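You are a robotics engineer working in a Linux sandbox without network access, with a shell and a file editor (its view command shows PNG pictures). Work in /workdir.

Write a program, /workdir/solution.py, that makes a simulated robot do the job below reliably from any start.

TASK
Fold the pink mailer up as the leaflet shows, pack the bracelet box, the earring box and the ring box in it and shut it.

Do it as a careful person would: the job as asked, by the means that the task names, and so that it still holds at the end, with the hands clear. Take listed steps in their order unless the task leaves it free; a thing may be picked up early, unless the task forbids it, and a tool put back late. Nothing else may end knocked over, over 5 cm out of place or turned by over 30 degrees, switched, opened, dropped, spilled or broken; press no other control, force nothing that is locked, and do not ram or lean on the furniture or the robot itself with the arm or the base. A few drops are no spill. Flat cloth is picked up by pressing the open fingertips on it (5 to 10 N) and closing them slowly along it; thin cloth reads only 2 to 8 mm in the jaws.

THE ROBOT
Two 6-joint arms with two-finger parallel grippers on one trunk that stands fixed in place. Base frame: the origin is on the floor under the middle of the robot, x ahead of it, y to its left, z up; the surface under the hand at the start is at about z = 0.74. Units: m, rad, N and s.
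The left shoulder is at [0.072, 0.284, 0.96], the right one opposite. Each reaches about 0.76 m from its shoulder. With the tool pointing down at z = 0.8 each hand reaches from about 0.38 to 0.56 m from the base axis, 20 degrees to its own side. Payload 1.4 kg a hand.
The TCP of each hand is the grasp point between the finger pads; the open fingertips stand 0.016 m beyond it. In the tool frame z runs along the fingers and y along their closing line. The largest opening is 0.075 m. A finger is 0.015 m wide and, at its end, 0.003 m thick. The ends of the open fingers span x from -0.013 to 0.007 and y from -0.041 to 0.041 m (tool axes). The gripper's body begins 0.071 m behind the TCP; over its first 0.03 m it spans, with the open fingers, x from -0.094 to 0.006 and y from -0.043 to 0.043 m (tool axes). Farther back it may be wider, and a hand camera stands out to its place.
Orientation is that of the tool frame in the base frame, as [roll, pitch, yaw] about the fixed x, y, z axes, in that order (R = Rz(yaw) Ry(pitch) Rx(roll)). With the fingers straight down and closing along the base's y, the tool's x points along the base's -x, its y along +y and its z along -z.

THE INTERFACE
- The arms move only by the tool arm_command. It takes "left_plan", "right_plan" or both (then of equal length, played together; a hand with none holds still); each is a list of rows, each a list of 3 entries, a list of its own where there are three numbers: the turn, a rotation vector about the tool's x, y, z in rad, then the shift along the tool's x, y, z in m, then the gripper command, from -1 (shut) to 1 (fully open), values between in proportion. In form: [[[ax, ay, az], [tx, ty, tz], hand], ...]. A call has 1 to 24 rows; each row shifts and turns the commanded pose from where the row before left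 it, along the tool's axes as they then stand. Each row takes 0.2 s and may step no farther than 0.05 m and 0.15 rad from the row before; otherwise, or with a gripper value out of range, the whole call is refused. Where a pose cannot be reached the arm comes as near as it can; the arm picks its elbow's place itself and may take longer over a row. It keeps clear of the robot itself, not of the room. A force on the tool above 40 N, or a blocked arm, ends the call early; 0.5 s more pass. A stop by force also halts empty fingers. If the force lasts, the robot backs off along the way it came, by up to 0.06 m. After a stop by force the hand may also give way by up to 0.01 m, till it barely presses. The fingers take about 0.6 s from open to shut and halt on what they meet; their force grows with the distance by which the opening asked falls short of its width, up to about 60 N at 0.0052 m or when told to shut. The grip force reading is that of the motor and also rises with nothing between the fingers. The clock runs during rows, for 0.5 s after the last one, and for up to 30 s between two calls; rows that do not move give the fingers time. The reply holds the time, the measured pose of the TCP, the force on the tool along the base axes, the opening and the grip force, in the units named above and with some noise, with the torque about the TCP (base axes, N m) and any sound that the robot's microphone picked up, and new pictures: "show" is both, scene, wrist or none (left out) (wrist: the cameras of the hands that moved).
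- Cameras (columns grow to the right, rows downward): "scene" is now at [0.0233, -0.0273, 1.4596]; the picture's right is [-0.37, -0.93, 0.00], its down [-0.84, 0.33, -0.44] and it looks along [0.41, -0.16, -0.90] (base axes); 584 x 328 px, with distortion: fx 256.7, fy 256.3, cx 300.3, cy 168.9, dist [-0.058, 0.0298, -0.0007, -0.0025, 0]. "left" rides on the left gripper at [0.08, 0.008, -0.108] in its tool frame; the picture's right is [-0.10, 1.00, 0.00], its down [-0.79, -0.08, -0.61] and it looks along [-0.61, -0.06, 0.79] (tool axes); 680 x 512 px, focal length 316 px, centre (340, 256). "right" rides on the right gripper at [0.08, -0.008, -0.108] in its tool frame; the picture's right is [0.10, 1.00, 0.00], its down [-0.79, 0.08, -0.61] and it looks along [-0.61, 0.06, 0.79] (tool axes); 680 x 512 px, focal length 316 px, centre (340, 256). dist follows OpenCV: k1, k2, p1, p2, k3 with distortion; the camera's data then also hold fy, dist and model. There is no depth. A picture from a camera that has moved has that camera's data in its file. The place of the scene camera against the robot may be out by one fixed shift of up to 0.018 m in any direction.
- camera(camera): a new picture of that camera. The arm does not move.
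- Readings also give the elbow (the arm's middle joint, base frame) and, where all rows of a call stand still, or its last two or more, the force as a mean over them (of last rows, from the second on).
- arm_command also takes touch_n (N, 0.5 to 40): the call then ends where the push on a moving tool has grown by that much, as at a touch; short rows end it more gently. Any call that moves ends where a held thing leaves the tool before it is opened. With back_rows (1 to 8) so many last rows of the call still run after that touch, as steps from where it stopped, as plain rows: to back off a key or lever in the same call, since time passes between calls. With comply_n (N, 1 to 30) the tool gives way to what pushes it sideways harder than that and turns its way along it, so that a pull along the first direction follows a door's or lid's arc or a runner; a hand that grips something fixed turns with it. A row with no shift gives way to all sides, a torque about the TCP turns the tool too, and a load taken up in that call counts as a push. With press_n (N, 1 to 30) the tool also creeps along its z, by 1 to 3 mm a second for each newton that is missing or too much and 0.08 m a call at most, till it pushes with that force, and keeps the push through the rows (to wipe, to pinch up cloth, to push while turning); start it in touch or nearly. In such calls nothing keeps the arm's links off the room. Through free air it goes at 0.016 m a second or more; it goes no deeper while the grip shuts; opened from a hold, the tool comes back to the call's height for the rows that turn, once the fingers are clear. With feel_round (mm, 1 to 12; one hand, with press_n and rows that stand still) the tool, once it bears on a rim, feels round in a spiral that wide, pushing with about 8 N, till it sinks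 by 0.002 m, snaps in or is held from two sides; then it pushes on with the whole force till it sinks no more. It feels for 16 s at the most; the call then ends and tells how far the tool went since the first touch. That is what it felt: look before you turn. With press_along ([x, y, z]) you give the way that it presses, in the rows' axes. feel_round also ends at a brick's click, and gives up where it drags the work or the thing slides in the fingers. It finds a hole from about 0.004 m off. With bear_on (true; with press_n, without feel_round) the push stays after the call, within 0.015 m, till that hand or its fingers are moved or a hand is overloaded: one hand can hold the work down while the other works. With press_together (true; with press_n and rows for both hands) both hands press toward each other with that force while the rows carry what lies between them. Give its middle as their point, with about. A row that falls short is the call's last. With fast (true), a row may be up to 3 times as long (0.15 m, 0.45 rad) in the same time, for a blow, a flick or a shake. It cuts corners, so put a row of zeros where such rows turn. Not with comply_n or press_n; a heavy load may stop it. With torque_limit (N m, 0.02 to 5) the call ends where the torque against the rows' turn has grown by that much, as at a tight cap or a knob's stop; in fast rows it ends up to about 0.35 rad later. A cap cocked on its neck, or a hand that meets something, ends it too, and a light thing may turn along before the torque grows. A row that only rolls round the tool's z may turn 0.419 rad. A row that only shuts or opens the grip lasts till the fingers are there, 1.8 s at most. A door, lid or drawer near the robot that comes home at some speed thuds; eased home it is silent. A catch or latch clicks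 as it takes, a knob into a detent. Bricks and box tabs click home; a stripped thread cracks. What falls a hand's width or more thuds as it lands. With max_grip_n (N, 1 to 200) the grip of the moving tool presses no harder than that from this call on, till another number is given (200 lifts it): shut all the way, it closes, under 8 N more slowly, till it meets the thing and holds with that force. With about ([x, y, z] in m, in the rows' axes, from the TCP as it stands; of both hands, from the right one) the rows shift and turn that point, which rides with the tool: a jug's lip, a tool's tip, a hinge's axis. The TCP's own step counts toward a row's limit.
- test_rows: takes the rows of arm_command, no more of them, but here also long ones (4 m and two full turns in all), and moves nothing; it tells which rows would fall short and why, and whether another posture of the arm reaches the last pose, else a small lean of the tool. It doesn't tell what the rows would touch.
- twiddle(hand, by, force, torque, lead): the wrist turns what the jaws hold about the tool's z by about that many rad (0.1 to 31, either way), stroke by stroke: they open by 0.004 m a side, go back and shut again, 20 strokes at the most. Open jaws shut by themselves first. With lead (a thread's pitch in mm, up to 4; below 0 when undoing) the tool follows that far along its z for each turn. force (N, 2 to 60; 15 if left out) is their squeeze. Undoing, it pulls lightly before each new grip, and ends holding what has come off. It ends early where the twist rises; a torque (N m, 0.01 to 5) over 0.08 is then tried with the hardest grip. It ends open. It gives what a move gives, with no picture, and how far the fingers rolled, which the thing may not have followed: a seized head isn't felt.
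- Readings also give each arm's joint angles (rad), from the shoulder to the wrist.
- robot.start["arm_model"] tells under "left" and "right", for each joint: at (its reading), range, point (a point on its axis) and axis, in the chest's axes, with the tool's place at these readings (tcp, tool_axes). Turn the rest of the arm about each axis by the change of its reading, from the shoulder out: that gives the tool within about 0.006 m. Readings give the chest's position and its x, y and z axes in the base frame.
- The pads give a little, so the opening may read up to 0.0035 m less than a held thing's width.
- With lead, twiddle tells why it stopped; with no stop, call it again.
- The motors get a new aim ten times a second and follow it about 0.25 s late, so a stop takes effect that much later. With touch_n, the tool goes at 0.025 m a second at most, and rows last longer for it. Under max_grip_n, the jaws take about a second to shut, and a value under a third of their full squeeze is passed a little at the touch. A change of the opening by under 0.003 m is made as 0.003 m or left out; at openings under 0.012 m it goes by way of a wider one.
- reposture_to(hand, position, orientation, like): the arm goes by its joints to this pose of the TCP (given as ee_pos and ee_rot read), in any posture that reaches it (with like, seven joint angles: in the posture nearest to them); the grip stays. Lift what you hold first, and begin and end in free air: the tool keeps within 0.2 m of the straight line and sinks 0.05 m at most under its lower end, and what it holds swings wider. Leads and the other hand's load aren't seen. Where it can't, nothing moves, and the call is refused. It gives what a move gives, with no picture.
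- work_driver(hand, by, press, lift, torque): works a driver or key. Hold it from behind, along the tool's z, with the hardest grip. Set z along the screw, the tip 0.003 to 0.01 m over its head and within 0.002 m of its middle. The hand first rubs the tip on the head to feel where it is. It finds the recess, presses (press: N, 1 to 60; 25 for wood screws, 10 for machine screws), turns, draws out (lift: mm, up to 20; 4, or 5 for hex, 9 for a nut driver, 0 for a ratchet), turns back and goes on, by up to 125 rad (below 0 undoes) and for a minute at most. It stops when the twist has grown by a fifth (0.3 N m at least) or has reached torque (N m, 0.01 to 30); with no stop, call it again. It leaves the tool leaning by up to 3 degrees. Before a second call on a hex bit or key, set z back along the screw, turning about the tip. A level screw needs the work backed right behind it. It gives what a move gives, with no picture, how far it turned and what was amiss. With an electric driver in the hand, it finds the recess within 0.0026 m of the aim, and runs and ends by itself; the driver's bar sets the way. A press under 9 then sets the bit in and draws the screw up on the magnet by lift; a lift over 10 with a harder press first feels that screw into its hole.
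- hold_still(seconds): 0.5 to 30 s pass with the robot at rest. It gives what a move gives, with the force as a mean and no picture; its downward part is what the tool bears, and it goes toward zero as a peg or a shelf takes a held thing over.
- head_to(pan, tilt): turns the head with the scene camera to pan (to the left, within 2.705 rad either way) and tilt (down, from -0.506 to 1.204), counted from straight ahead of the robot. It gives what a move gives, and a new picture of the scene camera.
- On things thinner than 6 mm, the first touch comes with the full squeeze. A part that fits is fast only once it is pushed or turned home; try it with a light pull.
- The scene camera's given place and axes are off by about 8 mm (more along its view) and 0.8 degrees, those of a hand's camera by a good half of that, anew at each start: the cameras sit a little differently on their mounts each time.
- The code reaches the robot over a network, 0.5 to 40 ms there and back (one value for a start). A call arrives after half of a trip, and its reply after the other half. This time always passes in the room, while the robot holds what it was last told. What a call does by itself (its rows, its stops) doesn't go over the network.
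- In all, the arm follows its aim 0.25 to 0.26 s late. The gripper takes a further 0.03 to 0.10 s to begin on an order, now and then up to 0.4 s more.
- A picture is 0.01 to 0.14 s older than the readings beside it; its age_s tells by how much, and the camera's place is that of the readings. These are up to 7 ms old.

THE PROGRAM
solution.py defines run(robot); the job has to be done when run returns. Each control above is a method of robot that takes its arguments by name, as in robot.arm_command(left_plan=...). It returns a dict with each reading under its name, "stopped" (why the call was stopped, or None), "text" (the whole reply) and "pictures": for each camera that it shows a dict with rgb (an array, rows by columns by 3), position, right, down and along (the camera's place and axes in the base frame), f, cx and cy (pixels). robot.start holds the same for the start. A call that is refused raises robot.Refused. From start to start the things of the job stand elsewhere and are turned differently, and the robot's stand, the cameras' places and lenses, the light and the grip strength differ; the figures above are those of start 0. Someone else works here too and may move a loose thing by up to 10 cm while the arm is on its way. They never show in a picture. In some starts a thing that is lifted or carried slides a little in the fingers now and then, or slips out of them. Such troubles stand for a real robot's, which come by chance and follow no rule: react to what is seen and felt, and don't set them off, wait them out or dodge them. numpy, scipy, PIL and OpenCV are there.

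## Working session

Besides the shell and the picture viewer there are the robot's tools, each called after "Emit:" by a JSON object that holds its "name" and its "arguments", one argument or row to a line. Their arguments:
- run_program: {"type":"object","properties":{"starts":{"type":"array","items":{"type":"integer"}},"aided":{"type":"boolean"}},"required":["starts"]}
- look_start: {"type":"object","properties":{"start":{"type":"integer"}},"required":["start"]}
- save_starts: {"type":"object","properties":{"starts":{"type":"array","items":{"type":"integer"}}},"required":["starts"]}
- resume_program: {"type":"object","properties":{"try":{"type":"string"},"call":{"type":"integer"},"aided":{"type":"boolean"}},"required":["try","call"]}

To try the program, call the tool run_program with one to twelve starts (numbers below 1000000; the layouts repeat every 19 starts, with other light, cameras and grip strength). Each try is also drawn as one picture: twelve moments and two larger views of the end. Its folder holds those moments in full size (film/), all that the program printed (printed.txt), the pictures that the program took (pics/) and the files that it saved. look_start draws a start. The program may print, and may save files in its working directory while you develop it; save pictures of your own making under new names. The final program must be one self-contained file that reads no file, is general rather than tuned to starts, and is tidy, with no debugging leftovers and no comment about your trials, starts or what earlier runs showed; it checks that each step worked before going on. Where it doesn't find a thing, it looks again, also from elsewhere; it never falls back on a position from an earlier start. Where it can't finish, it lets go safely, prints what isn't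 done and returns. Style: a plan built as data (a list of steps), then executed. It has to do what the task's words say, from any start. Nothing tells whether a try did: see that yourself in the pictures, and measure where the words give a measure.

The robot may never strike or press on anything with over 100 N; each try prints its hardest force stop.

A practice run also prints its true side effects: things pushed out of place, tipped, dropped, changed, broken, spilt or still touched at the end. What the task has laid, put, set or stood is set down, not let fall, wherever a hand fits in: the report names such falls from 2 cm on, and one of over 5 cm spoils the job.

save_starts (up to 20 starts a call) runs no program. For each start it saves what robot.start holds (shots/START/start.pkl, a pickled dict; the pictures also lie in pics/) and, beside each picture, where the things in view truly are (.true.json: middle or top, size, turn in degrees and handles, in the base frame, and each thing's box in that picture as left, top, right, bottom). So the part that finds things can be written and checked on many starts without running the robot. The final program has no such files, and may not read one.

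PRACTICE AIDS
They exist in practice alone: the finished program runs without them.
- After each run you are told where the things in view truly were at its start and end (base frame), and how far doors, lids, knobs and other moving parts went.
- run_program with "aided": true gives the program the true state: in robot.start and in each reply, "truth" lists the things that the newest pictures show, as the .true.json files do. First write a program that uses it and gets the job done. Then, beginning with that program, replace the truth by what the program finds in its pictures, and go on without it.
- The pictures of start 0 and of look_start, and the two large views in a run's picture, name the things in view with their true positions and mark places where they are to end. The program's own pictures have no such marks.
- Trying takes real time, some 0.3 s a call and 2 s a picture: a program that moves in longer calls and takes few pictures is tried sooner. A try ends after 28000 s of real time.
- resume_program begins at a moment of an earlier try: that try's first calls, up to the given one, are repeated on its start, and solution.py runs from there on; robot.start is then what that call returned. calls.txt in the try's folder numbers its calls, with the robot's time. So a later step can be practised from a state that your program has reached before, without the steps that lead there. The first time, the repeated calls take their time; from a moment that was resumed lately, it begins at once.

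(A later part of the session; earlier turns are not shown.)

View /tmp/a.png

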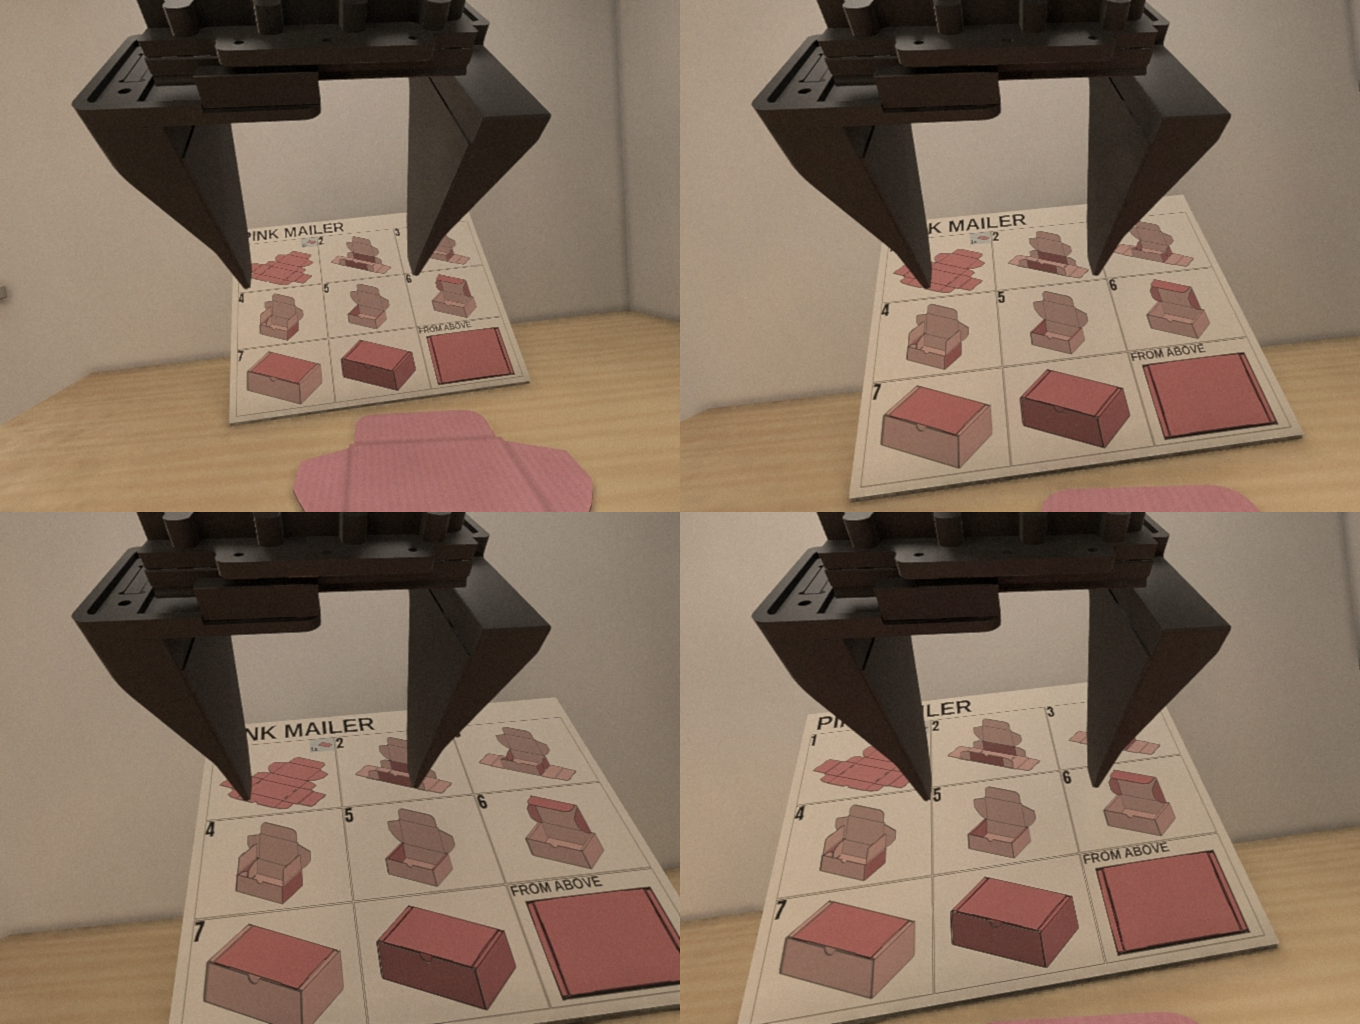

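```bash
mkdir -p /workdir/dev; cd /workdir/dev; cat > kin.py <<'E'
import numpy as np, pickle
from scipy.spatial.transform import Rotation as Rot
def rv(v): return Rot.from_rotvec(v).as_matrix()
def rpy(r): return Rot.from_euler('xyz', r).as_matrix()
def Rx(a): return rv([np.radians(a),0,0])
def Ry(a): return rv([0,np.radians(a),0])
def Rz(a): return rv([0,0,np.radians(a)])
DOWN=np.diag([-1.,1,-1])
def rod(a,t):
    K=np.array([[0,-a[2],a[1]],[a[2],0,-a[0]],[-a[1],a[0],0]])
    return np.eye(3)+np.sin(t)*K+(1-np.cos(t))*K@K
class Chain:
    def __init__(s,m,chest=(0,0,0.96)):
        k=[0,1,3,4,5,6]
        s.at=np.array(m['at'])[k]; s.rng=np.array(m['range'])[k]
        s.pt=np.array(m['point'])[k]+chest; s.ax=np.array(m['axis'])[k]; s.ax/=np.linalg.norm(s.ax,axis=1)[:,None]
        s.tcp=np.array(m['tcp'])+chest; s.R=Rot.from_matrix(np.array(m['tool_axes']).T).as_matrix()
    def fk(s,q,full=False):
        R=np.eye(3);t=np.zeros(3);P=[];A=[]
        for i in range(6):
            P.append(R@s.pt[i]+t);A.append(R@s.ax[i])
            Q=rod(s.ax[i],q[i]-s.at[i]); t=R@(s.pt[i]-Q@s.pt[i])+t; R=R@Q
        p=R@s.tcp+t
        if full: return p,R@s.R,np.array(P),np.array(A)
        return p,R@s.R
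    def ik(s,p,R,q0=None,n=40):
        q=(s.at if q0 is None else np.array(q0)).copy()
        for i in range(n):
            pc,Rc,P,A=s.fk(q,True)
            e=np.r_[p-pc,0.2*Rot.from_matrix(R@Rc.T).as_rotvec()]
            if np.linalg.norm(e)<1e-5:break
            J=np.r_[np.cross(A,pc-P).T,0.2*A.T]
            d=J.T@np.linalg.solve(J@J.T+1e-5*np.eye(6),e)
            d*=min(1,0.4/np.abs(d).max())
            q=np.clip(q+d,s.rng[:,0],s.rng[:,1])
        return q,np.linalg.norm(e)
    def margin(s,q): return np.minimum(q-s.rng[:,0],s.rng[:,1]-q)
st=pickle.load(open('/workdir/shots/0/start.pkl','rb'))
CH={k:Chain(st['arm_model'][k]) for k in ['left','right']}
if __name__=='__main__':
    np.set_printoptions(precision=4,suppress=True,linewidth=200)
    for k in CH:
        p,R,P,A=CH[k].fk(np.array([0,0,np.pi/2,0,np.pi/2,0]),True);print(k,p,R,P,A,sep='\n')
    c=CH['left']
    for name,R in [('down',DOWN),('fwd30',Ry(-30)@DOWN),('back20',Ry(20)@DOWN),('yaw-90',Rz(-90)@DOWN),('yaw+90',Rz(90)@DOWN),('inward45',Rx(-45)@DOWN)]:
        print(name)
        for x in np.arange(0.65,0.14,-0.05):
            print('%.2f'%x,''.join('#' if c.ik(np.array([x,y,0.76]),R)[1]<1e-3 else '.' for y in np.arange(0.5,-0.36,-0.05)))
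E
python3 kin.py
```

```text
left
[0.5654 0.3    1.2401]
[[ 0.0002 -0.0001  1.    ]
 [ 0.      1.      0.0001]
 [-1.      0.      0.0002]]
[[0.06   0.3    0.9191]
 [0.08   0.2999 0.96  ]
 [0.08   0.3    1.224 ]
 [0.325  0.3    1.2841]
 [0.3991 0.3001 1.3235]
 [0.4343 0.3    1.284 ]]
[[ 0.      0.     -1.    ]
 [-0.      1.      0.    ]
 [-0.      1.     -0.    ]
 [-0.      1.     -0.    ]
 [-0.0001 -0.      1.    ]
 [-1.     -0.0001 -0.0002]]
right
[ 0.5653 -0.3     1.2401]
[[ 0.0001 -0.0001  1.    ]
 [ 0.      1.      0.0001]
 [-1.      0.      0.0001]]
[[ 0.06   -0.3     0.9191]
 [ 0.08   -0.3     0.96  ]
 [ 0.08   -0.3     1.224 ]
 [ 0.325  -0.3     1.284 ]
 [ 0.3989 -0.3     1.3236]
 [ 0.4343 -0.3     1.2841]]
[[ 0.      0.      1.    ]
 [ 0.      1.      0.    ]
 [ 0.      1.     -0.    ]
 [ 0.      1.     -0.    ]
 [ 0.0001 -0.     -1.    ]
 [ 1.      0.0001  0.0001]]
down
0.65 ..................
0.60 ..................
0.55 ....#.............
0.50 #########.........
0.45 ###########.......
0.40 ############......
0.35 #############.....
0.30 ##############....
0.25 ##############....
0.20 ###############...
0.15 ###############...
fwd30
0.65 .#######..........
0.60 ##########........
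0.55 ############......
0.50 #############.....
0.45 #############.....
0.40 ##############....
0.35 ##############....
0.30 ###############...
0.25 ###############...
0.20 ###...#########...
0.15 ##.....########...
back20
0.65 ..................
0.60 ..................
0.55 ..................
0.50 ..................
0.45 ..#####...........
0.40 ##########........
0.35 ###########.......
0.30 ############......
0.25 #############.....
0.20 ##############....
0.15 ##############....
yaw-90
0.65 ..................
0.60 ..................
0.55 ########..........
0.50 ##########........
0.45 ###########.......
0.40 ############......
0.35 .############.....
0.30 .############.....
0.25 ..############....
0.20 ..############....
0.15 ....##########....
yaw+90
0.65 ..................
0.60 ..................
0.55 .#########........
0.50 ##########........
0.45 ##########........
0.40 #########.........
0.35 ########..........
0.30 ########..........
0.25 #######...........
0.20 #######...........
0.15 #####.............
inward45
0.65 ..................
0.60 ..................
0.55 ......####........
0.50 ....#########.....
0.45 ..############....
0.40 .###############..
0.35 ################..
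0.30 #################.
0.25 ##################
0.20 ##################
0.15 ##################
```

```bash
cd /workdir/dev; cat > lib0.py <<'E'
import numpy as np, pickle, cv2
from scipy.spatial.transform import Rotation as Rot
np.set_printoptions(precision=4,suppress=True,linewidth=200)
def rv(v): return Rot.from_rotvec(v).as_matrix()
def logR(R): return Rot.from_matrix(R).as_rotvec()
def rpy(r): return Rot.from_euler('xyz', r).as_matrix()
def Rx(a): return rv([np.radians(a),0,0])
def Ry(a): return rv([0,np.radians(a),0])
def Rz(a): return rv([0,0,np.radians(a)])
DOWN=np.diag([-1.,1,-1])
V=lambda *a: np.array(a,float)
LOG=[]
def note(o,tag=''):
    d={k:v for k,v in o.items() if k not in('pictures','arm_model')}
    d['cams']={c:{a:b for a,b in p.items() if a!='rgb'} for c,p in o.get('pictures',{}).items()}
    d['tag']=tag
    LOG.append(d); pickle.dump(LOG,open('log.pkl','wb'))
STD=('time_s','_ee_','_wrist_force','_torque','_width','_grip_force','_joint angles','_elbow','chest','head pan','joints allow')
def extra(o): return ' | '.join(l for l in o['text'].split('\n') if not any(s in l.split(':')[0] for s in STD))
def angles(o):
    return ' '.join('%s=%.0f'%(''.join(w[0] for w in t['name'].split()[2:]),t['now']) for t in o.get('truth',[]) if 'now' in t and abs(t['now'])>0.5)+''.join(' M%s %.0f t%.0f'%(t['centre'],t['yaw'],t['tilt']) for t in o.get('truth',[]) if t['name']=='pink mailer')
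class Hand:
    def __init__(s,robot,side):
        s.r=robot;s.side=side;s.sync(robot.start);s.g=robot.start[side+'_width']/0.0375-1; s.g=float(np.clip(s.g,-1,1))
    def sync(s,o):
        s.p=np.array(o[s.side+'_ee_pos']);s.R=rpy(o[s.side+'_ee_rot'])
    def poses(s,way,step,turn):
        out=[];p,R,g=s.p,s.R,s.g
        for w in way:
            p1=p if w[0] is None else np.array(w[0],float); R1=R if len(w)<2 or w[1] is None else w[1]; g=g if len(w)<3 or w[2] is None else w[2]
            a=logR(R.T@R1)
            n=int(max(1,np.ceil(np.linalg.norm(p1-p)/step-1e-6),np.ceil(np.linalg.norm(a)/turn-1e-6)))
            out+=[(p+(p1-p)*i/n,R@rv(a*i/n),g) for i in range(1,n+1)]
            p,R=p1,R1
        return out
    def rows(s,poses):
        rows=[]
        for p,R,g in poses:
            rows.append([logR(s.R.T@R).tolist(),(s.R.T@(p-s.p)).tolist(),float(g)]); s.p,s.R,s.g=p,R,g
        return rows
    def go(s,*way,**kw): return move({s:way},**kw)
def move(ways,step=0.03,turn=0.12,show=None,tag='',**kw):
    P={h:h.poses(w,step,turn) for h,w in ways.items()}
    n=max(len(p) for p in P.values())
    for h in P: P[h]+=[P[h][-1]]*(n-len(P[h]))
    for i in range(0,n,24):
        a={h.side+'_plan':h.rows(P[h][i:i+24]) for h in P}
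        if show and i+24>=n: a['show']=show
        robot=next(iter(P)).r
        o=robot.arm_command(**a,**kw); note(o,tag)
        ex=extra(o)
        for h in P:
            m=np.array(o[h.side+'_ee_pos'])
            print('%2d %-8s t%.1f %s at %s err(mm) %s rot(deg) %s F %s w %.1f'%(len(LOG),tag,o['time_s'],h.side[0],m,((m-h.p)*1e3).round(1),np.degrees(logR(rpy(o[h.side+'_ee_rot'])@h.R.T)).round(1),o[h.side+'_wrist_force'],o[h.side+'_width']*1e3))
        if ex or o['stopped']: print('      ',o['stopped'],'|',ex)
        if 'show' in a: print('      ',angles(o))
        if o['stopped'] or 'out of reach' in ex:
            for h in P: h.sync(o)
            break
    return o
def truth(o,name):
    return next((t for t in o.get('truth',[]) if t['name']==name),None)
E
cat > mk.sh <<'E'
#!/bin/bash
cd /workdir/dev; cat "$@" > ../solution.py; python3 -m py_compile ../solution.py && echo ok
E
chmod +x mk.sh; cat > e1.py <<'E'
def run(robot):
    L=Hand(robot,'left');R=Hand(robot,'right')
    move({L:[(V(.25,.4,1.0),DOWN)],R:[(V(.25,-.45,1.0),DOWN)]})
    o=robot.head_to(pan=-0.1,tilt=1.0);note(o);print(o['truth'])
    lf=V(*truth(o,'mailer leaflet')['centre']) if truth(o,'mailer leaflet') else V(.67,-.13,.873)
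    for dy,dz in [(-.08,.06),(0.06,.06),(0.06,-0.02),(-0.08,-.02)]:
        R.go((lf+V(-0.075,dy,dz+0.075),Ry(-65)@DOWN),show='wrist')
    R.go((V(.4,-.2,1.0),Ry(-30)@DOWN),(V(.3,-.2,1.0),DOWN))
    m=truth(robot.start,'pink mailer');c=V(*m['centre']);M=Rz(m['yaw']+90)
    for x,y,z in [(0.1,0,0.2),(0.2,0,0.12),(0.1,-0.1,0.1),(0.02,-0.1,0.1),(0.02,0.1,0.1)]:
        R.go((c+M@V(x,y,z),M@Ry(10)@DOWN),show='wrist')
    # look at the other gripper
    R.go((V(.35,-.15,.92),DOWN))
    move({R:[(V(.38,-.07,.92),Rz(70)@Ry(-70)@DOWN)],L:[(V(.38,.05,.83),DOWN,-1)]},show='both')
    L.go((V(.38,.05,.83),Rz(-45)@DOWN,0));note(robot.camera(camera='right'))
    L.go((V(.38,.05,.83),Rz(-100)@DOWN,0));note(robot.camera(camera='right'))
E
./mk.sh lib0.py e1.py
```

```text
ok
```

Emit:
{"name": "run_program", "arguments": {
  "starts": [14],
  "aided": true
}}

```text
start 14: the program ran to its end; ended at 33 s after 18 calls; force stops 0; side effects: none; picture: runs/003_start14/film.png
truly, at the start (base frame, m): pink mailer middle [0.262, -0.155, 0.741], turned -84.0 degrees; bracelet box middle [0.371, -0.434, 0.749], turned -117.0 degrees; pink mailer inside top [0.266, -0.154, 0.743], turned -84.0 degrees; earring box middle [0.283, -0.439, 0.749], turned -79.0 degrees; ring box middle [0.369, 0.206, 0.75], turned -74.0 degrees; pink mailer left outer wall middle [0.249, -0.032, 0.741], turned to -0.0 degrees (shut 90.0, open 0.0); pink mailer left wall top middle [0.246, 0.002, 0.741], turned to 0.0 degrees (shut 90.0, open 0.0); pink mailer left back ear middle [0.335, -0.032, 0.741], turned to 0.0 degrees (shut 90.0, open 0.0); pink mailer left inner wall middle [0.242, 0.035, 0.741], turned to 0.0 degrees (shut 90.0, open 0.0); pink mailer left front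 ear middle [0.165, -0.049, 0.741], turned to -0.0 degrees (shut 90.0, open 0.0); pink mailer right wall top middle [0.278, -0.312, 0.741], turned to 0.0 degrees (shut 90.0, open 0.0); pink mailer right inner wall middle [0.282, -0.345, 0.741], turned to 0.0 degrees (shut 90.0, open 0.0); pink mailer back wall middle [0.349, -0.146, 0.741], turned to -0.0 degrees (shut 90.0, open 0.0); pink mailer right outer wall middle [0.275, -0.278, 0.741], turned to -0.0 degrees (shut 90.0, open 0.0); pink mailer right back ear middle [0.359, -0.26, 0.741], turned to 0.0 degrees (shut 90.0, open 0.0); pink mailer front wall middle [0.176, -0.164, 0.741], turned to 0.0 degrees (shut 90.0, open 0.0)
truly, at the end (base frame, m): pink mailer middle [0.262, -0.155, 0.741], turned -84.0 degrees; pink mailer inside top [0.266, -0.154, 0.743], turned -84.0 degrees; earring box middle [0.283, -0.439, 0.749], turned -79.0 degrees; ring box middle [0.369, 0.206, 0.75], turned -74.0 degrees; pink mailer left lid wing middle [0.423, -0.033, 0.741], turned to 0.0 degrees (shut 90.0, open 0.0); pink mailer left back ear middle [0.335, -0.032, 0.741], turned to 0.0 degrees (shut 90.0, open 0.0); pink mailer left inner wall middle [0.242, 0.035, 0.741], turned to 0.0 degrees (shut 90.0, open 0.0); pink mailer left wall top middle [0.246, 0.002, 0.741], turned to 0.0 degrees (shut 90.0, open 0.0); pink mailer left outer wall middle [0.249, -0.032, 0.741], turned to -0.0 degrees (shut 90.0, open 0.0); pink mailer back wall middle [0.349, -0.146, 0.741], turned to -0.0 degrees (shut 90.0, open 0.0); pink mailer lid middle [0.434, -0.137, 0.741], turned to -0.0 degrees (shut 90.0, open 0.0); pink mailer tuck flap middle [0.515, -0.129, 0.741], turned to -0.0 degrees (shut 90.0, open 0.0); pink mailer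 left front ear middle [0.165, -0.049, 0.741], turned to -0.0 degrees (shut 90.0, open 0.0); pink mailer right lid wing middle [0.445, -0.241, 0.741], turned to 0.0 degrees (shut 90.0, open 0.0); pink mailer right back ear middle [0.359, -0.26, 0.741], turned to 0.0 degrees (shut 90.0, open 0.0); pink mailer front wall middle [0.176, -0.164, 0.741], turned to 0.0 degrees (shut 90.0, open 0.0)
truly, parts that move: pink mailer left outer wall turns from 90 (shut) to 0 (open) degrees: -0 at the start, -0 to -0 on the way, -0 at the end; pink mailer left wall top turns from 90 (shut) to 0 (open) degrees: 0 at the start, 0 to 0 on the way, 0 at the end; pink mailer left back ear turns from 90 (shut) to 0 (open) degrees: 0 at the start, 0 to 0 on the way, 0 at the end; pink mailer left inner wall turns from 90 (shut) to 0 (open) degrees: 0 at the start, 0 to 0 on the way, 0 at the end; pink mailer left front ear turns from 90 (shut) to 0 (open) degrees: -0 at the start, -0 to -0 on the way, -0 at the end; pink mailer right wall top turns from 90 (shut) to 0 (open) degrees: 0 at the start, 0 to 0 on the way, 0 at the end; pink mailer right inner wall turns from 90 (shut) to 0 (open) degrees: 0 at the start, 0 to 0 on the way, 0 at the end; pink mailer back wall turns from 90 (shut) to 0 (open) degrees: -0 at the start, -0 to -0 on the way, -0 at the end
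0], 'pivot': [0.245, 0.005, 0.741], 'now': 0.0, 'shut_open': [90.0, 0.0]}]
 3          t8.4 r at [ 0.5933 -0.2102  1.0076] err(mm) [-1.7 -0.2 -0.4] rot(deg) [-0.1  0.4  0.1] F [-0.3, -2.1, 2.7] w 74.9
        M[0.262, -0.155, 0.741] -84 t0
 4          t10.0 r at [ 0.5952 -0.0689  1.0088] err(mm) [0.2 1.1 0.8] rot(deg) [ 0.  -0.3  0.3] F [-7.4, -5.0, -2.0] w 74.9
        M[0.262, -0.155, 0.741] -84 t0
 5          t11.1 r at [ 0.5955 -0.0697  0.9285] err(mm) [0.5 0.3 0.5] rot(deg) [-0.2  0.1  0.2] F [1.0, 0.0, 3.4] w 74.9
        M[0.262, -0.155, 0.741] -84 t0
 6          t12.7 r at [ 0.594  -0.2101  0.9263] err(mm) [-1.  -0.1 -1.7] rot(deg) [ 0.   0.4 -0.5] F [4.7, 1.9, -0.1] w 74.9
        M[0.262, -0.155, 0.741] -84 t0
 7          t15.6 r at [ 0.3007 -0.2016  1.0009] err(mm) [ 0.7 -1.6  0.9] rot(deg) [-0.2 -0.5  0.1] F [-3.2, -2.4, -0.9] w 74.9
 8          t16.9 r at [ 0.3623 -0.1454  0.9414] err(mm) [ 0.8 -0.9  0.4] rot(deg) [-0.1 -0.1 -0.4] F [-6.8, -3.4, -1.5] w 74.9
        M[0.262, -0.155, 0.741] -84 t0
 9          t18.4 r at [ 0.4471 -0.1349  0.8713] err(mm) [-13.8  -0.8  10.3] rot(deg) [ 0.2 -0.2 -0.3] F [2.9, 0.9, 0.7] w 74.9
       None | right hand out of reach, approached as far as the arm can: row 5 (row 5: joint 4 at its end (1 is at the shoulder); short by 0.016 m and 0.0 rad)
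        M[0.262, -0.155, 0.741] -84 t0
10          t20.0 r at [ 0.3717 -0.2455  0.8397] err(mm) [-0.2 -1.5 -1.3] rot(deg) [ 0.2  0.2 -0. ] F [5.5, 1.3, -1.8] w 74.9
        M[0.262, -0.155, 0.741] -84 t0
11          t21.1 r at [ 0.2931 -0.2552  0.8396] err(mm) [ 0.8 -2.8 -1.4] rot(deg) [0.2 0.2 0.5] F [4.5, 0.5, -1.0] w 74.9
        M[0.262, -0.155, 0.741] -84 t0
12          t23.1 r at [ 0.2713 -0.0561  0.84  ] err(mm) [-0.1 -2.6 -1. ] rot(deg) [ 0.1 -0.4  0.6] F [-4.4, -4.0, 0.8] w 74.9
        M[0.262, -0.155, 0.741] -84 t0
13          t24.6 r at [ 0.3512 -0.1511  0.9168] err(mm) [ 1.2 -1.1 -3.2] rot(deg) [ 0.1 -0.  -0.2] F [0.1, -0.5, -1.9] w 74.9
14          t27.9 r at [ 0.3798 -0.0717  0.9195] err(mm) [-0.2 -1.7 -0.5] rot(deg) [-0.2  0.4 -0. ] F [0.0, 0.6, 3.1] w 74.9
14          t27.9 l at [0.3788 0.0495 0.8314] err(mm) [-1.2 -0.5  1.4] rot(deg) [-0.4 -0.1 -0.3] F [-5.8, 4.4, 1.0] w 0.0
        M[0.262, -0.155, 0.741] -84 t0
15          t30.9 l at [0.3801 0.0504 0.8305] err(mm) [0.1 0.4 0.5] rot(deg) [ 0.  -0.   0.2] F [-5.4, 4.6, -0.6] w 37.9
17          t33.1 l at [0.3795 0.0511 0.8299] err(mm) [-0.5  1.1 -0.1] rot(deg) [0.3 0.3 0.5] F [6.2, -5.1, -1.8] w 37.9
```

```bash
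cd /workdir/dev; cat > mont.py <<'E'
import sys,glob
from PIL import Image, ImageDraw
# usage: mont.py run cols scale name1 name2 ...   (wrist pictures are turned 180 deg)
run=sorted(glob.glob('/workdir/runs/'+sys.argv[1]+'*'))[-1]; cols=int(sys.argv[2]); sc=float(sys.argv[3])
fs=[]
for n in sys.argv[4:]: fs+=sorted(glob.glob(run+'/pics/'+n+'*.png'))
ims=[]
for f in fs:
    im=Image.open(f).convert('RGB')
    if 'scene' not in f: im=im.rotate(180)
    im=im.resize((int(im.width*sc),int(im.height*sc)),Image.LANCZOS)
    ImageDraw.Draw(im).text((3,3),f.split('/')[-1][:-4],fill=(255,255,0)); ims.append(im)
W=max(i.width for i in ims);H=max(i.height for i in ims)
out=Image.new('RGB',(W*min(cols,len(ims)),H*((len(ims)+cols-1)//cols)))
for k,i in enumerate(ims): out.paste(i,((k%cols)*W,(k//cols)*H))
out.save('/tmp/a.png'); print(out.size)
E
ls /workdir/runs/003*/pics/*.png | xargs -n1 basename | tr '\n' ' '; ls /workdir/runs/003*/; python3 mont.py 003 2 1 005 006 007 008
```

```text
000_left.png 000_right.png 000_scene.png 002_scene.png 003_right.png 004_right.png 006_right.png 007_right.png 010_right.png 011_right.png 012_right.png 013_right.png 015_right.png 017_left.png 017_right.png 017_scene.png 019_right.png 022_right.png calls.txt
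film
film.png
log.pkl
pics
printed.txt
solution.py
(1360, 512)
```

View /tmp/a.png

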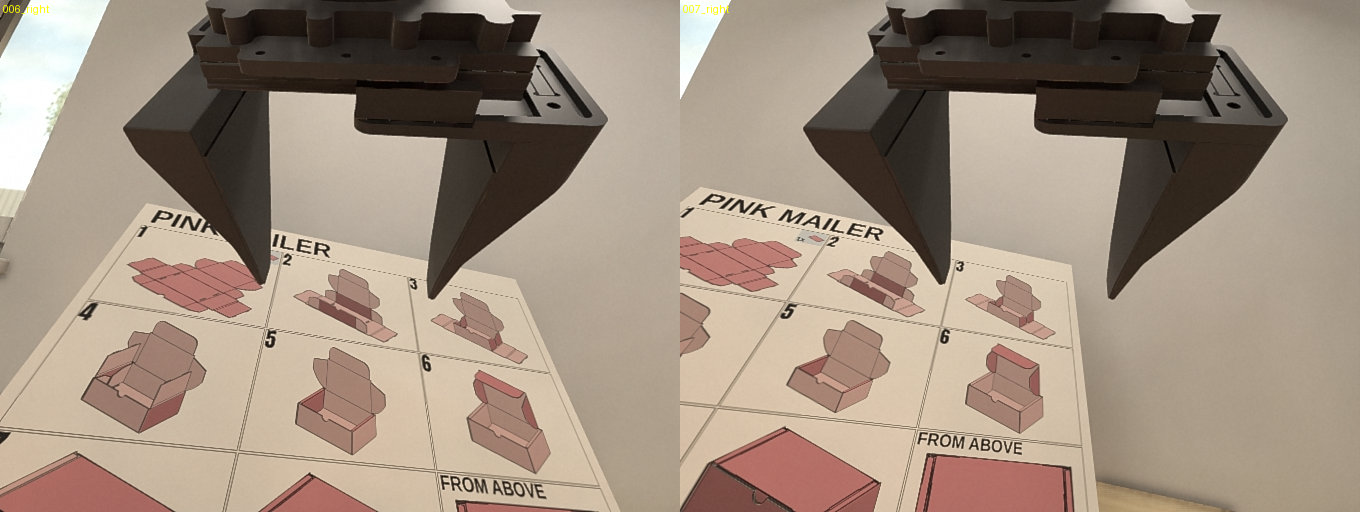

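```bash
cd /workdir/dev; python3 mont.py 003 2 1 010 011 012 013 015; cp /tmp/a.png /tmp/b.png; python3 mont.py 003 3 0.9 017_r 019 022
```

```text
(1360, 1536)
(1836, 460)
```

View /tmp/b.png

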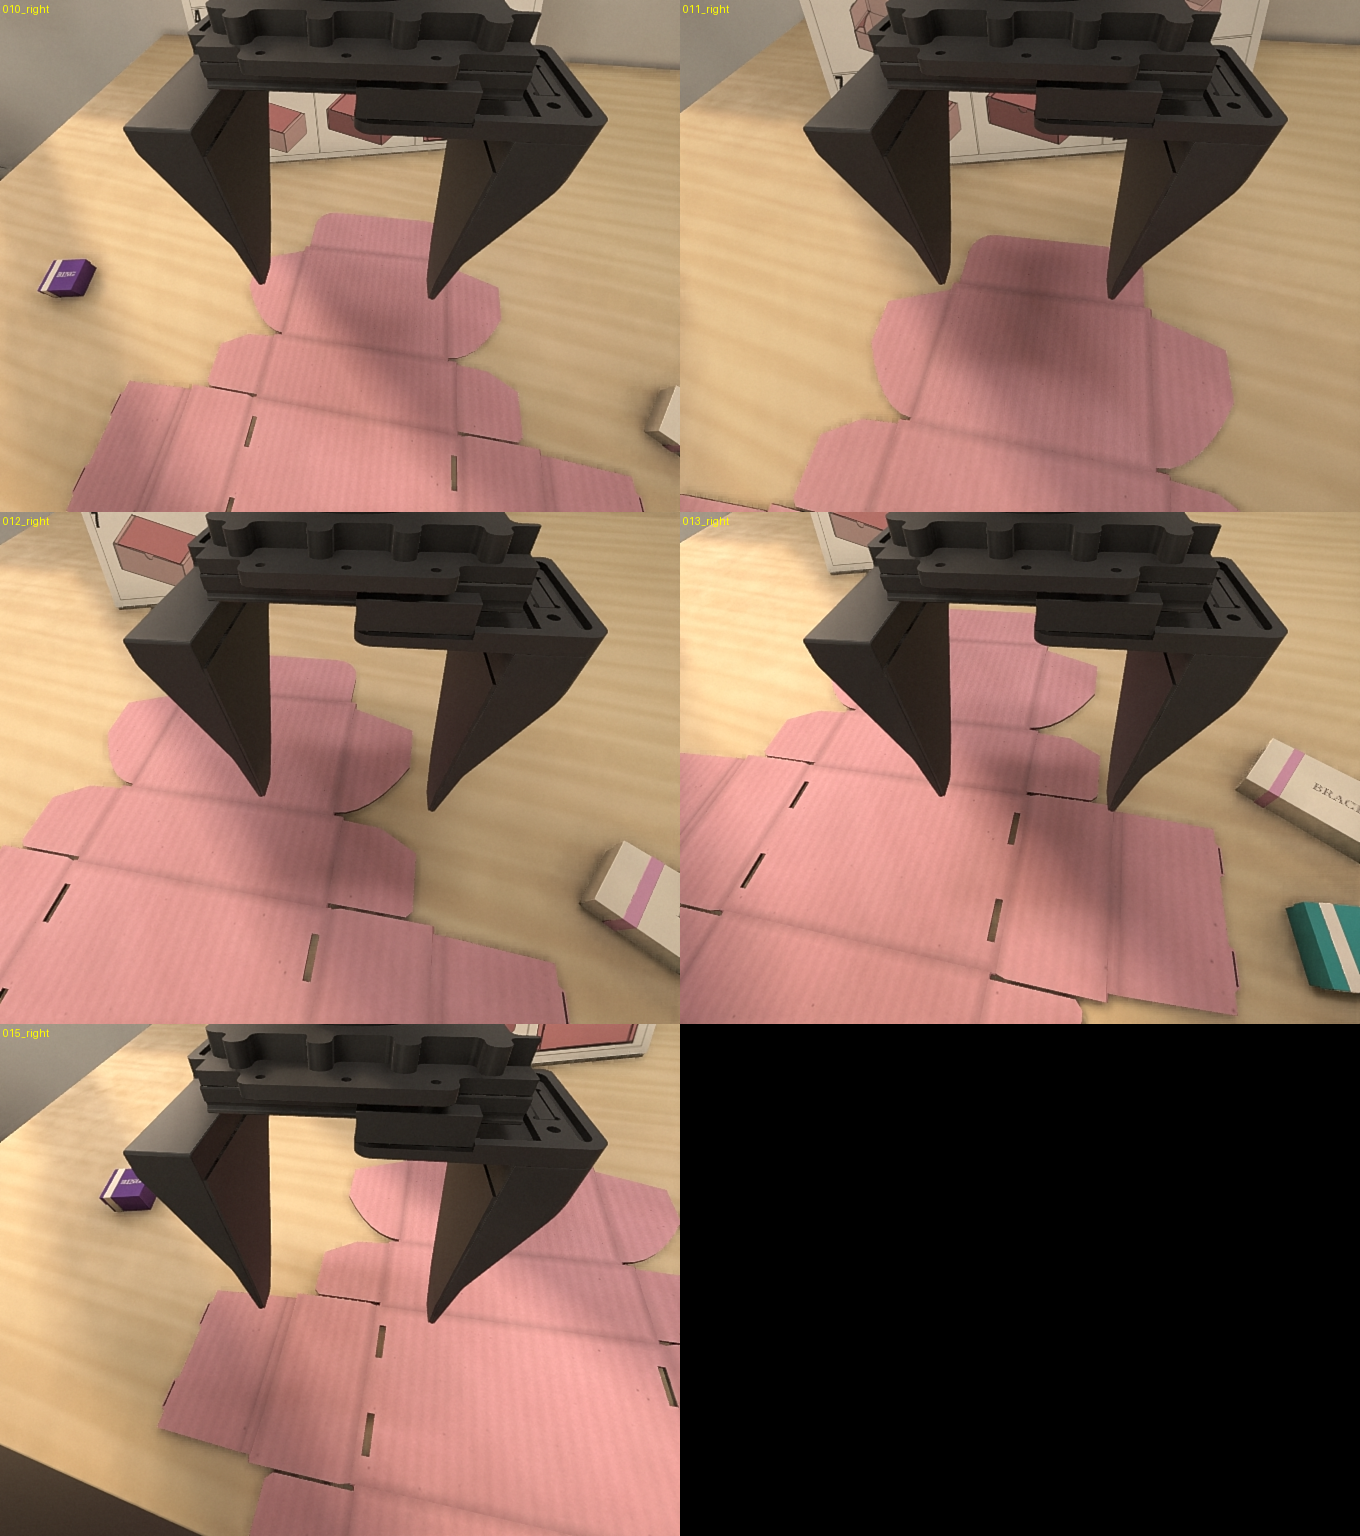

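View /tmp/a.png

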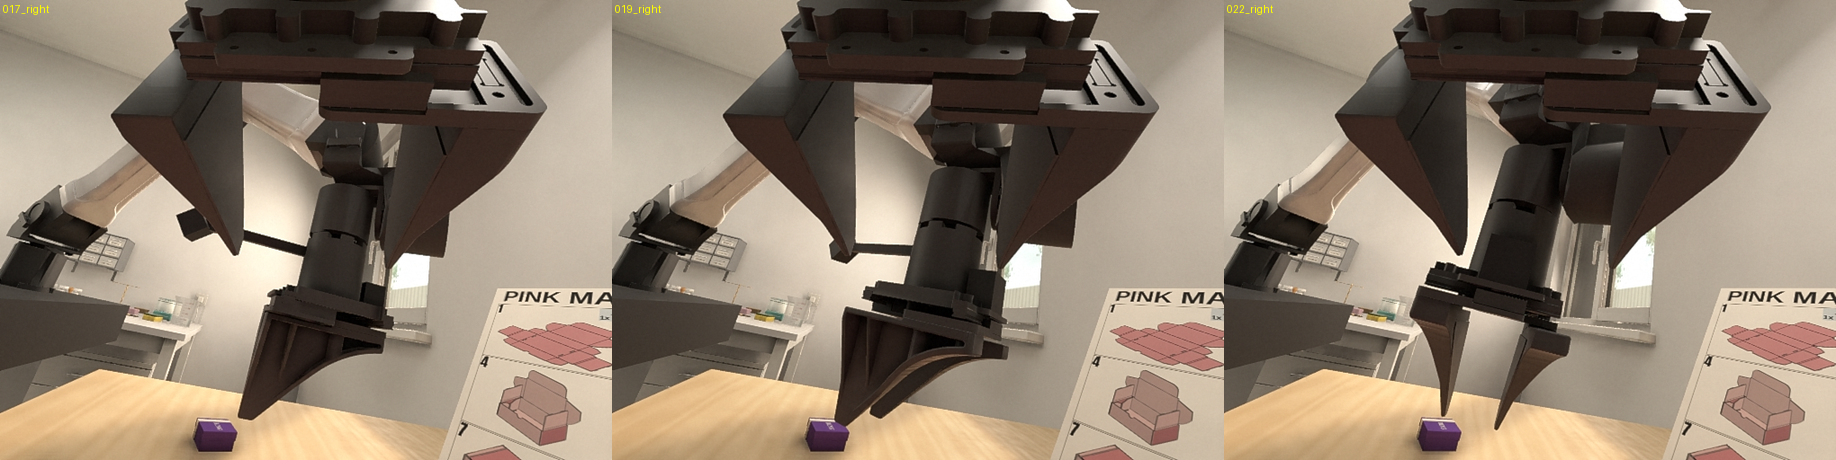

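```bash
cd /workdir/dev; cat > geo1.py <<'E'
import json,glob,pickle,numpy as np,collections
np.set_printoptions(precision=1,suppress=True)
sets=[]
for s in range(19):
    d={}
    for c in ['scene','left','right']:
        for t in json.load(open(f'/workdir/shots/{s}/pics/000_{c}.true.json'))['things']: d[t['name']]=t
    sets.append(d)
d={}
for l in pickle.load(open(glob.glob('/workdir/runs/003*/log.pkl')[0],'rb')):
    for t in l.get('truth',[]): d[t['name']]=t
sets.append(d)
acc=collections.defaultdict(list)
for d in sets:
    c=np.array(d['pink mailer']['centre'][:2]); a=np.radians(d['pink mailer']['yaw']+90)
    if 'pink mailer left inner wall' in d and 'pink mailer right inner wall' in d:
        v=np.array(d['pink mailer left inner wall']['handles'][0])-d['pink mailer right inner wall']['handles'][0]; a=np.arctan2(-v[0],v[1])
    M=np.array([[np.cos(a),np.sin(a)],[-np.sin(a),np.cos(a)]])
    for n,t in d.items():
        if 'pink' not in n: continue
        for k in ['centre','pivot','handles','top']:
            if k in t: acc[n,k].append(M@(np.ravel(t[k])[:2]-c)*1e3)
for k in sorted(acc): print(k,len(acc[k]),np.mean(acc[k],0),np.std(acc[k],0))
print(d.get('mailer leaflet'), [n for n in d if 'pink' not in n])
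E
python3 geo1.py; python3 - <<'E'
from PIL import Image
a=Image.open('/workdir/runs/003_start14/pics/017_right.png').rotate(180).crop((230,290,450,490)).resize((660,600),Image.LANCZOS)
b=Image.open('/workdir/runs/003_start14/pics/022_right.png').rotate(180).crop((190,290,410,490)).resize((660,600),Image.LANCZOS)
o=Image.new('RGB',(1320,600));o.paste(a,(0,0));o.paste(b,(660,0));o=o.point(lambda v:int(255*(v/255)**0.6));o.save('/tmp/a.png')
E
```

```text
('pink mailer', 'centre') 20 [0. 0.] [0. 0.]
('pink mailer back wall', 'centre') 15 [87.3  0.1] [0.4 0.5]
('pink mailer back wall', 'pivot') 15 [56.7 -0. ] [0.4 0.4]
('pink mailer front wall', 'centre') 19 [-86.5   0. ] [0.4 0.4]
('pink mailer front wall', 'pivot') 19 [-56.5   0. ] [0.4 0.4]
('pink mailer inside', 'top') 20 [3.9 0.1] [0.3 0.4]
('pink mailer left back ear', 'centre') 18 [ 85.6 114.8] [0.5 0.3]
('pink mailer left back ear', 'handles') 18 [ 82.  134.3] [0.3 0.3]
('pink mailer left back ear', 'pivot') 18 [87.9 89.8] [0.4 0.5]
('pink mailer left front ear', 'centre') 19 [-85.5 114.9] [0.4 0.4]
('pink mailer left front ear', 'handles') 19 [-81.8 134.3] [0.5 0.4]
('pink mailer left front ear', 'pivot') 19 [-87.6  89.8] [0.6 0.3]
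('pink mailer left inner wall', 'centre') 18 [ -0. 191.] [0.5 0.3]
('pink mailer left inner wall', 'handles') 18 [  0.1 213.3] [0.4 0.3]
('pink mailer left inner wall', 'pivot') 18 [ -0. 161.] [0.5 0.4]
('pink mailer left lid wing', 'centre') 3 [173.2 104.8] [0.4 0.2]
('pink mailer left lid wing', 'handles') 3 [184.7 125.7] [0.2 0.1]
('pink mailer left lid wing', 'pivot') 3 [171.4  81.6] [0.  0.2]
('pink mailer left outer wall', 'centre') 20 [ -0.  123.9] [0.5 0.4]
('pink mailer left outer wall', 'pivot') 20 [-0.1 93.3] [0.4 0.4]
('pink mailer left wall top', 'centre') 20 [  0.1 157.8] [0.6 0.3]
('pink mailer left wall top', 'pivot') 20 [  0.  154.3] [0.6 0.4]
('pink mailer lid', 'centre') 2 [172.9  -0.1] [0.  0.3]
('pink mailer lid', 'pivot') 2 [117.5  -0.1] [0.1 0. ]
('pink mailer right back ear', 'centre') 11 [  85.8 -114.9] [0.5 0.5]
('pink mailer right back ear', 'handles') 11 [  81.9 -134.4] [0.4 0.4]
('pink mailer right back ear', 'pivot') 11 [ 87.9 -89.8] [0.5 0.4]
('pink mailer right front ear', 'centre') 15 [ -85.6 -114.9] [0.5 0.5]
('pink mailer right front ear', 'handles') 15 [ -81.7 -134.3] [0.5 0.3]
('pink mailer right front ear', 'pivot') 15 [-87.7 -89.7] [0.3 0.4]
('pink mailer right inner wall', 'centre') 20 [   0.2 -191.3] [0.6 0.3]
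('pink mailer right inner wall', 'handles') 20 [   0.1 -213.4] [0.7 0.4]
('pink mailer right inner wall', 'pivot') 20 [   0.2 -161.1] [0.6 0.4]
('pink mailer right lid wing', 'centre') 4 [ 173.4 -104.2] [0.4 1.1]
('pink mailer right lid wing', 'handles') 4 [ 184.7 -125.7] [0.5 1. ]
('pink mailer right lid wing', 'pivot') 4 [170.9 -81.8] [0.6 0.8]
('pink mailer right outer wall', 'centre') 20 [   0.2 -124. ] [0.4 0.4]
('pink mailer right outer wall', 'pivot') 20 [  0.1 -93.3] [0.5 0.3]
('pink mailer right wall top', 'centre') 20 [   0.1 -157.9] [0.6 0.4]
('pink mailer right wall top', 'pivot') 20 [   0.2 -154.2] [0.6 0.4]
('pink mailer tuck flap', 'centre') 1 [254.3  -0.3] [0. 0.]
('pink mailer tuck flap', 'handles') 1 [273.4  -0.2] [0. 0.]
('pink mailer tuck flap', 'pivot') 1 [227.3   0.5] [0. 0.]
{'name': 'mailer leaflet', 'centre': [0.739, -0.056, 0.873], 'size': [0.42, 0.193, 0.265], 'yaw': -72.0, 'tilt': 0, 'foot_top_z': [0.74, 1.005]} ['bracelet box', 'earring box', 'ring box', 'polishing cloth', 'mailer leaflet']
```

View /tmp/a.png

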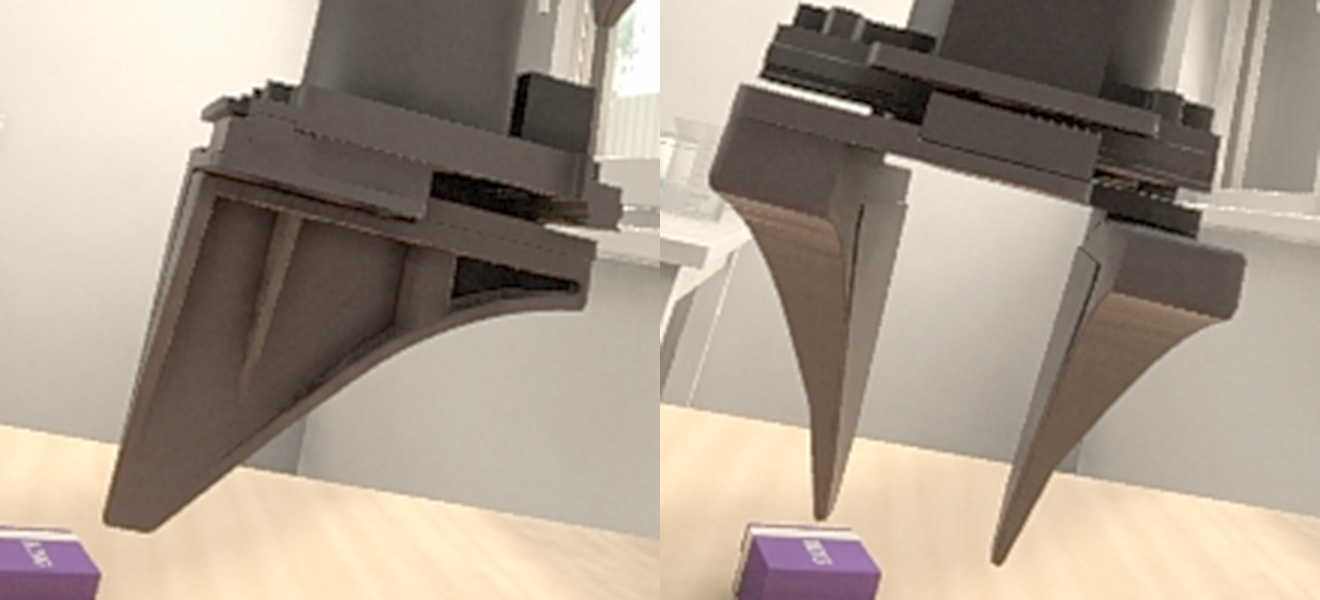

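```bash
cd /workdir/dev; cat > rect.py <<'E'
import json,numpy as np,cv2
from scipy.spatial.transform import Rotation as Rot
run='/workdir/runs/003_start14/pics/'
def rect(n,pts):
    im=cv2.imread(run+n+'.png'); im=cv2.rotate(im,cv2.ROTATE_180)
    K=np.array([[315.9,0,339],[0,315.9,255],[0,0,1]])
    P=np.array([[p[0],p[1],0] for p in pts],float); U=np.array([[p[2],p[3]] for p in pts],float)
    ok,r,t=cv2.solvePnP(P,U,K,None,flags=cv2.SOLVEPNP_IPPE); ok,r,t=cv2.solvePnP(P,U,K,None,r,t,True)
    print(n,np.abs(cv2.projectPoints(P,r,t,K,None)[0][:,0]-U).max())
    R=cv2.Rodrigues(r)[0]; H=K@np.c_[R[:,:2],t]
    S=3; A=np.array([[0,-1/S,300],[-1/S,0,240],[0,0,1]])
    return cv2.warpPerspective(im,H@A,(480*S,430*S),flags=cv2.WARP_INVERSE_MAP|cv2.INTER_CUBIC)
a=rect('010_right',[(56.6,91.5,255,395),(56.6,-91.5,458,433),(117.5,-86,452,358),(117.5,86,280,334),(227.4,81.7,305,248)])
b=rect('013_right',[(56.6,91.5,134,251),(56.6,-91.5,347,282),(-56.6,-91.5,310,464),(-56.6,91.5,42,400),(117.5,-86,352,216)])
o=a.copy(); o[3*240:]=b[3*240:]
for x in range(-120,300,20): cv2.line(o,(0,(300-x)*3),(1440,(300-x)*3),(255,0,0),1);cv2.putText(o,str(x),(0,(300-x)*3),0,0.5,(0,0,0))
for y in range(-220,240,20): cv2.line(o,((240-y)*3,0),((240-y)*3,1290),(255,0,0),1);cv2.putText(o,str(y),((240-y)*3,12),0,0.4,(0,0,0))
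o2=a.copy(); o2[3*240:]=b[3*240:]
cv2.imwrite('/tmp/a.png',cv2.addWeighted(o,.35,o2,.65,0))
E
python3 rect.py
```

```text
010_right 1.5326191677399947
013_right 2.323373155671902
```

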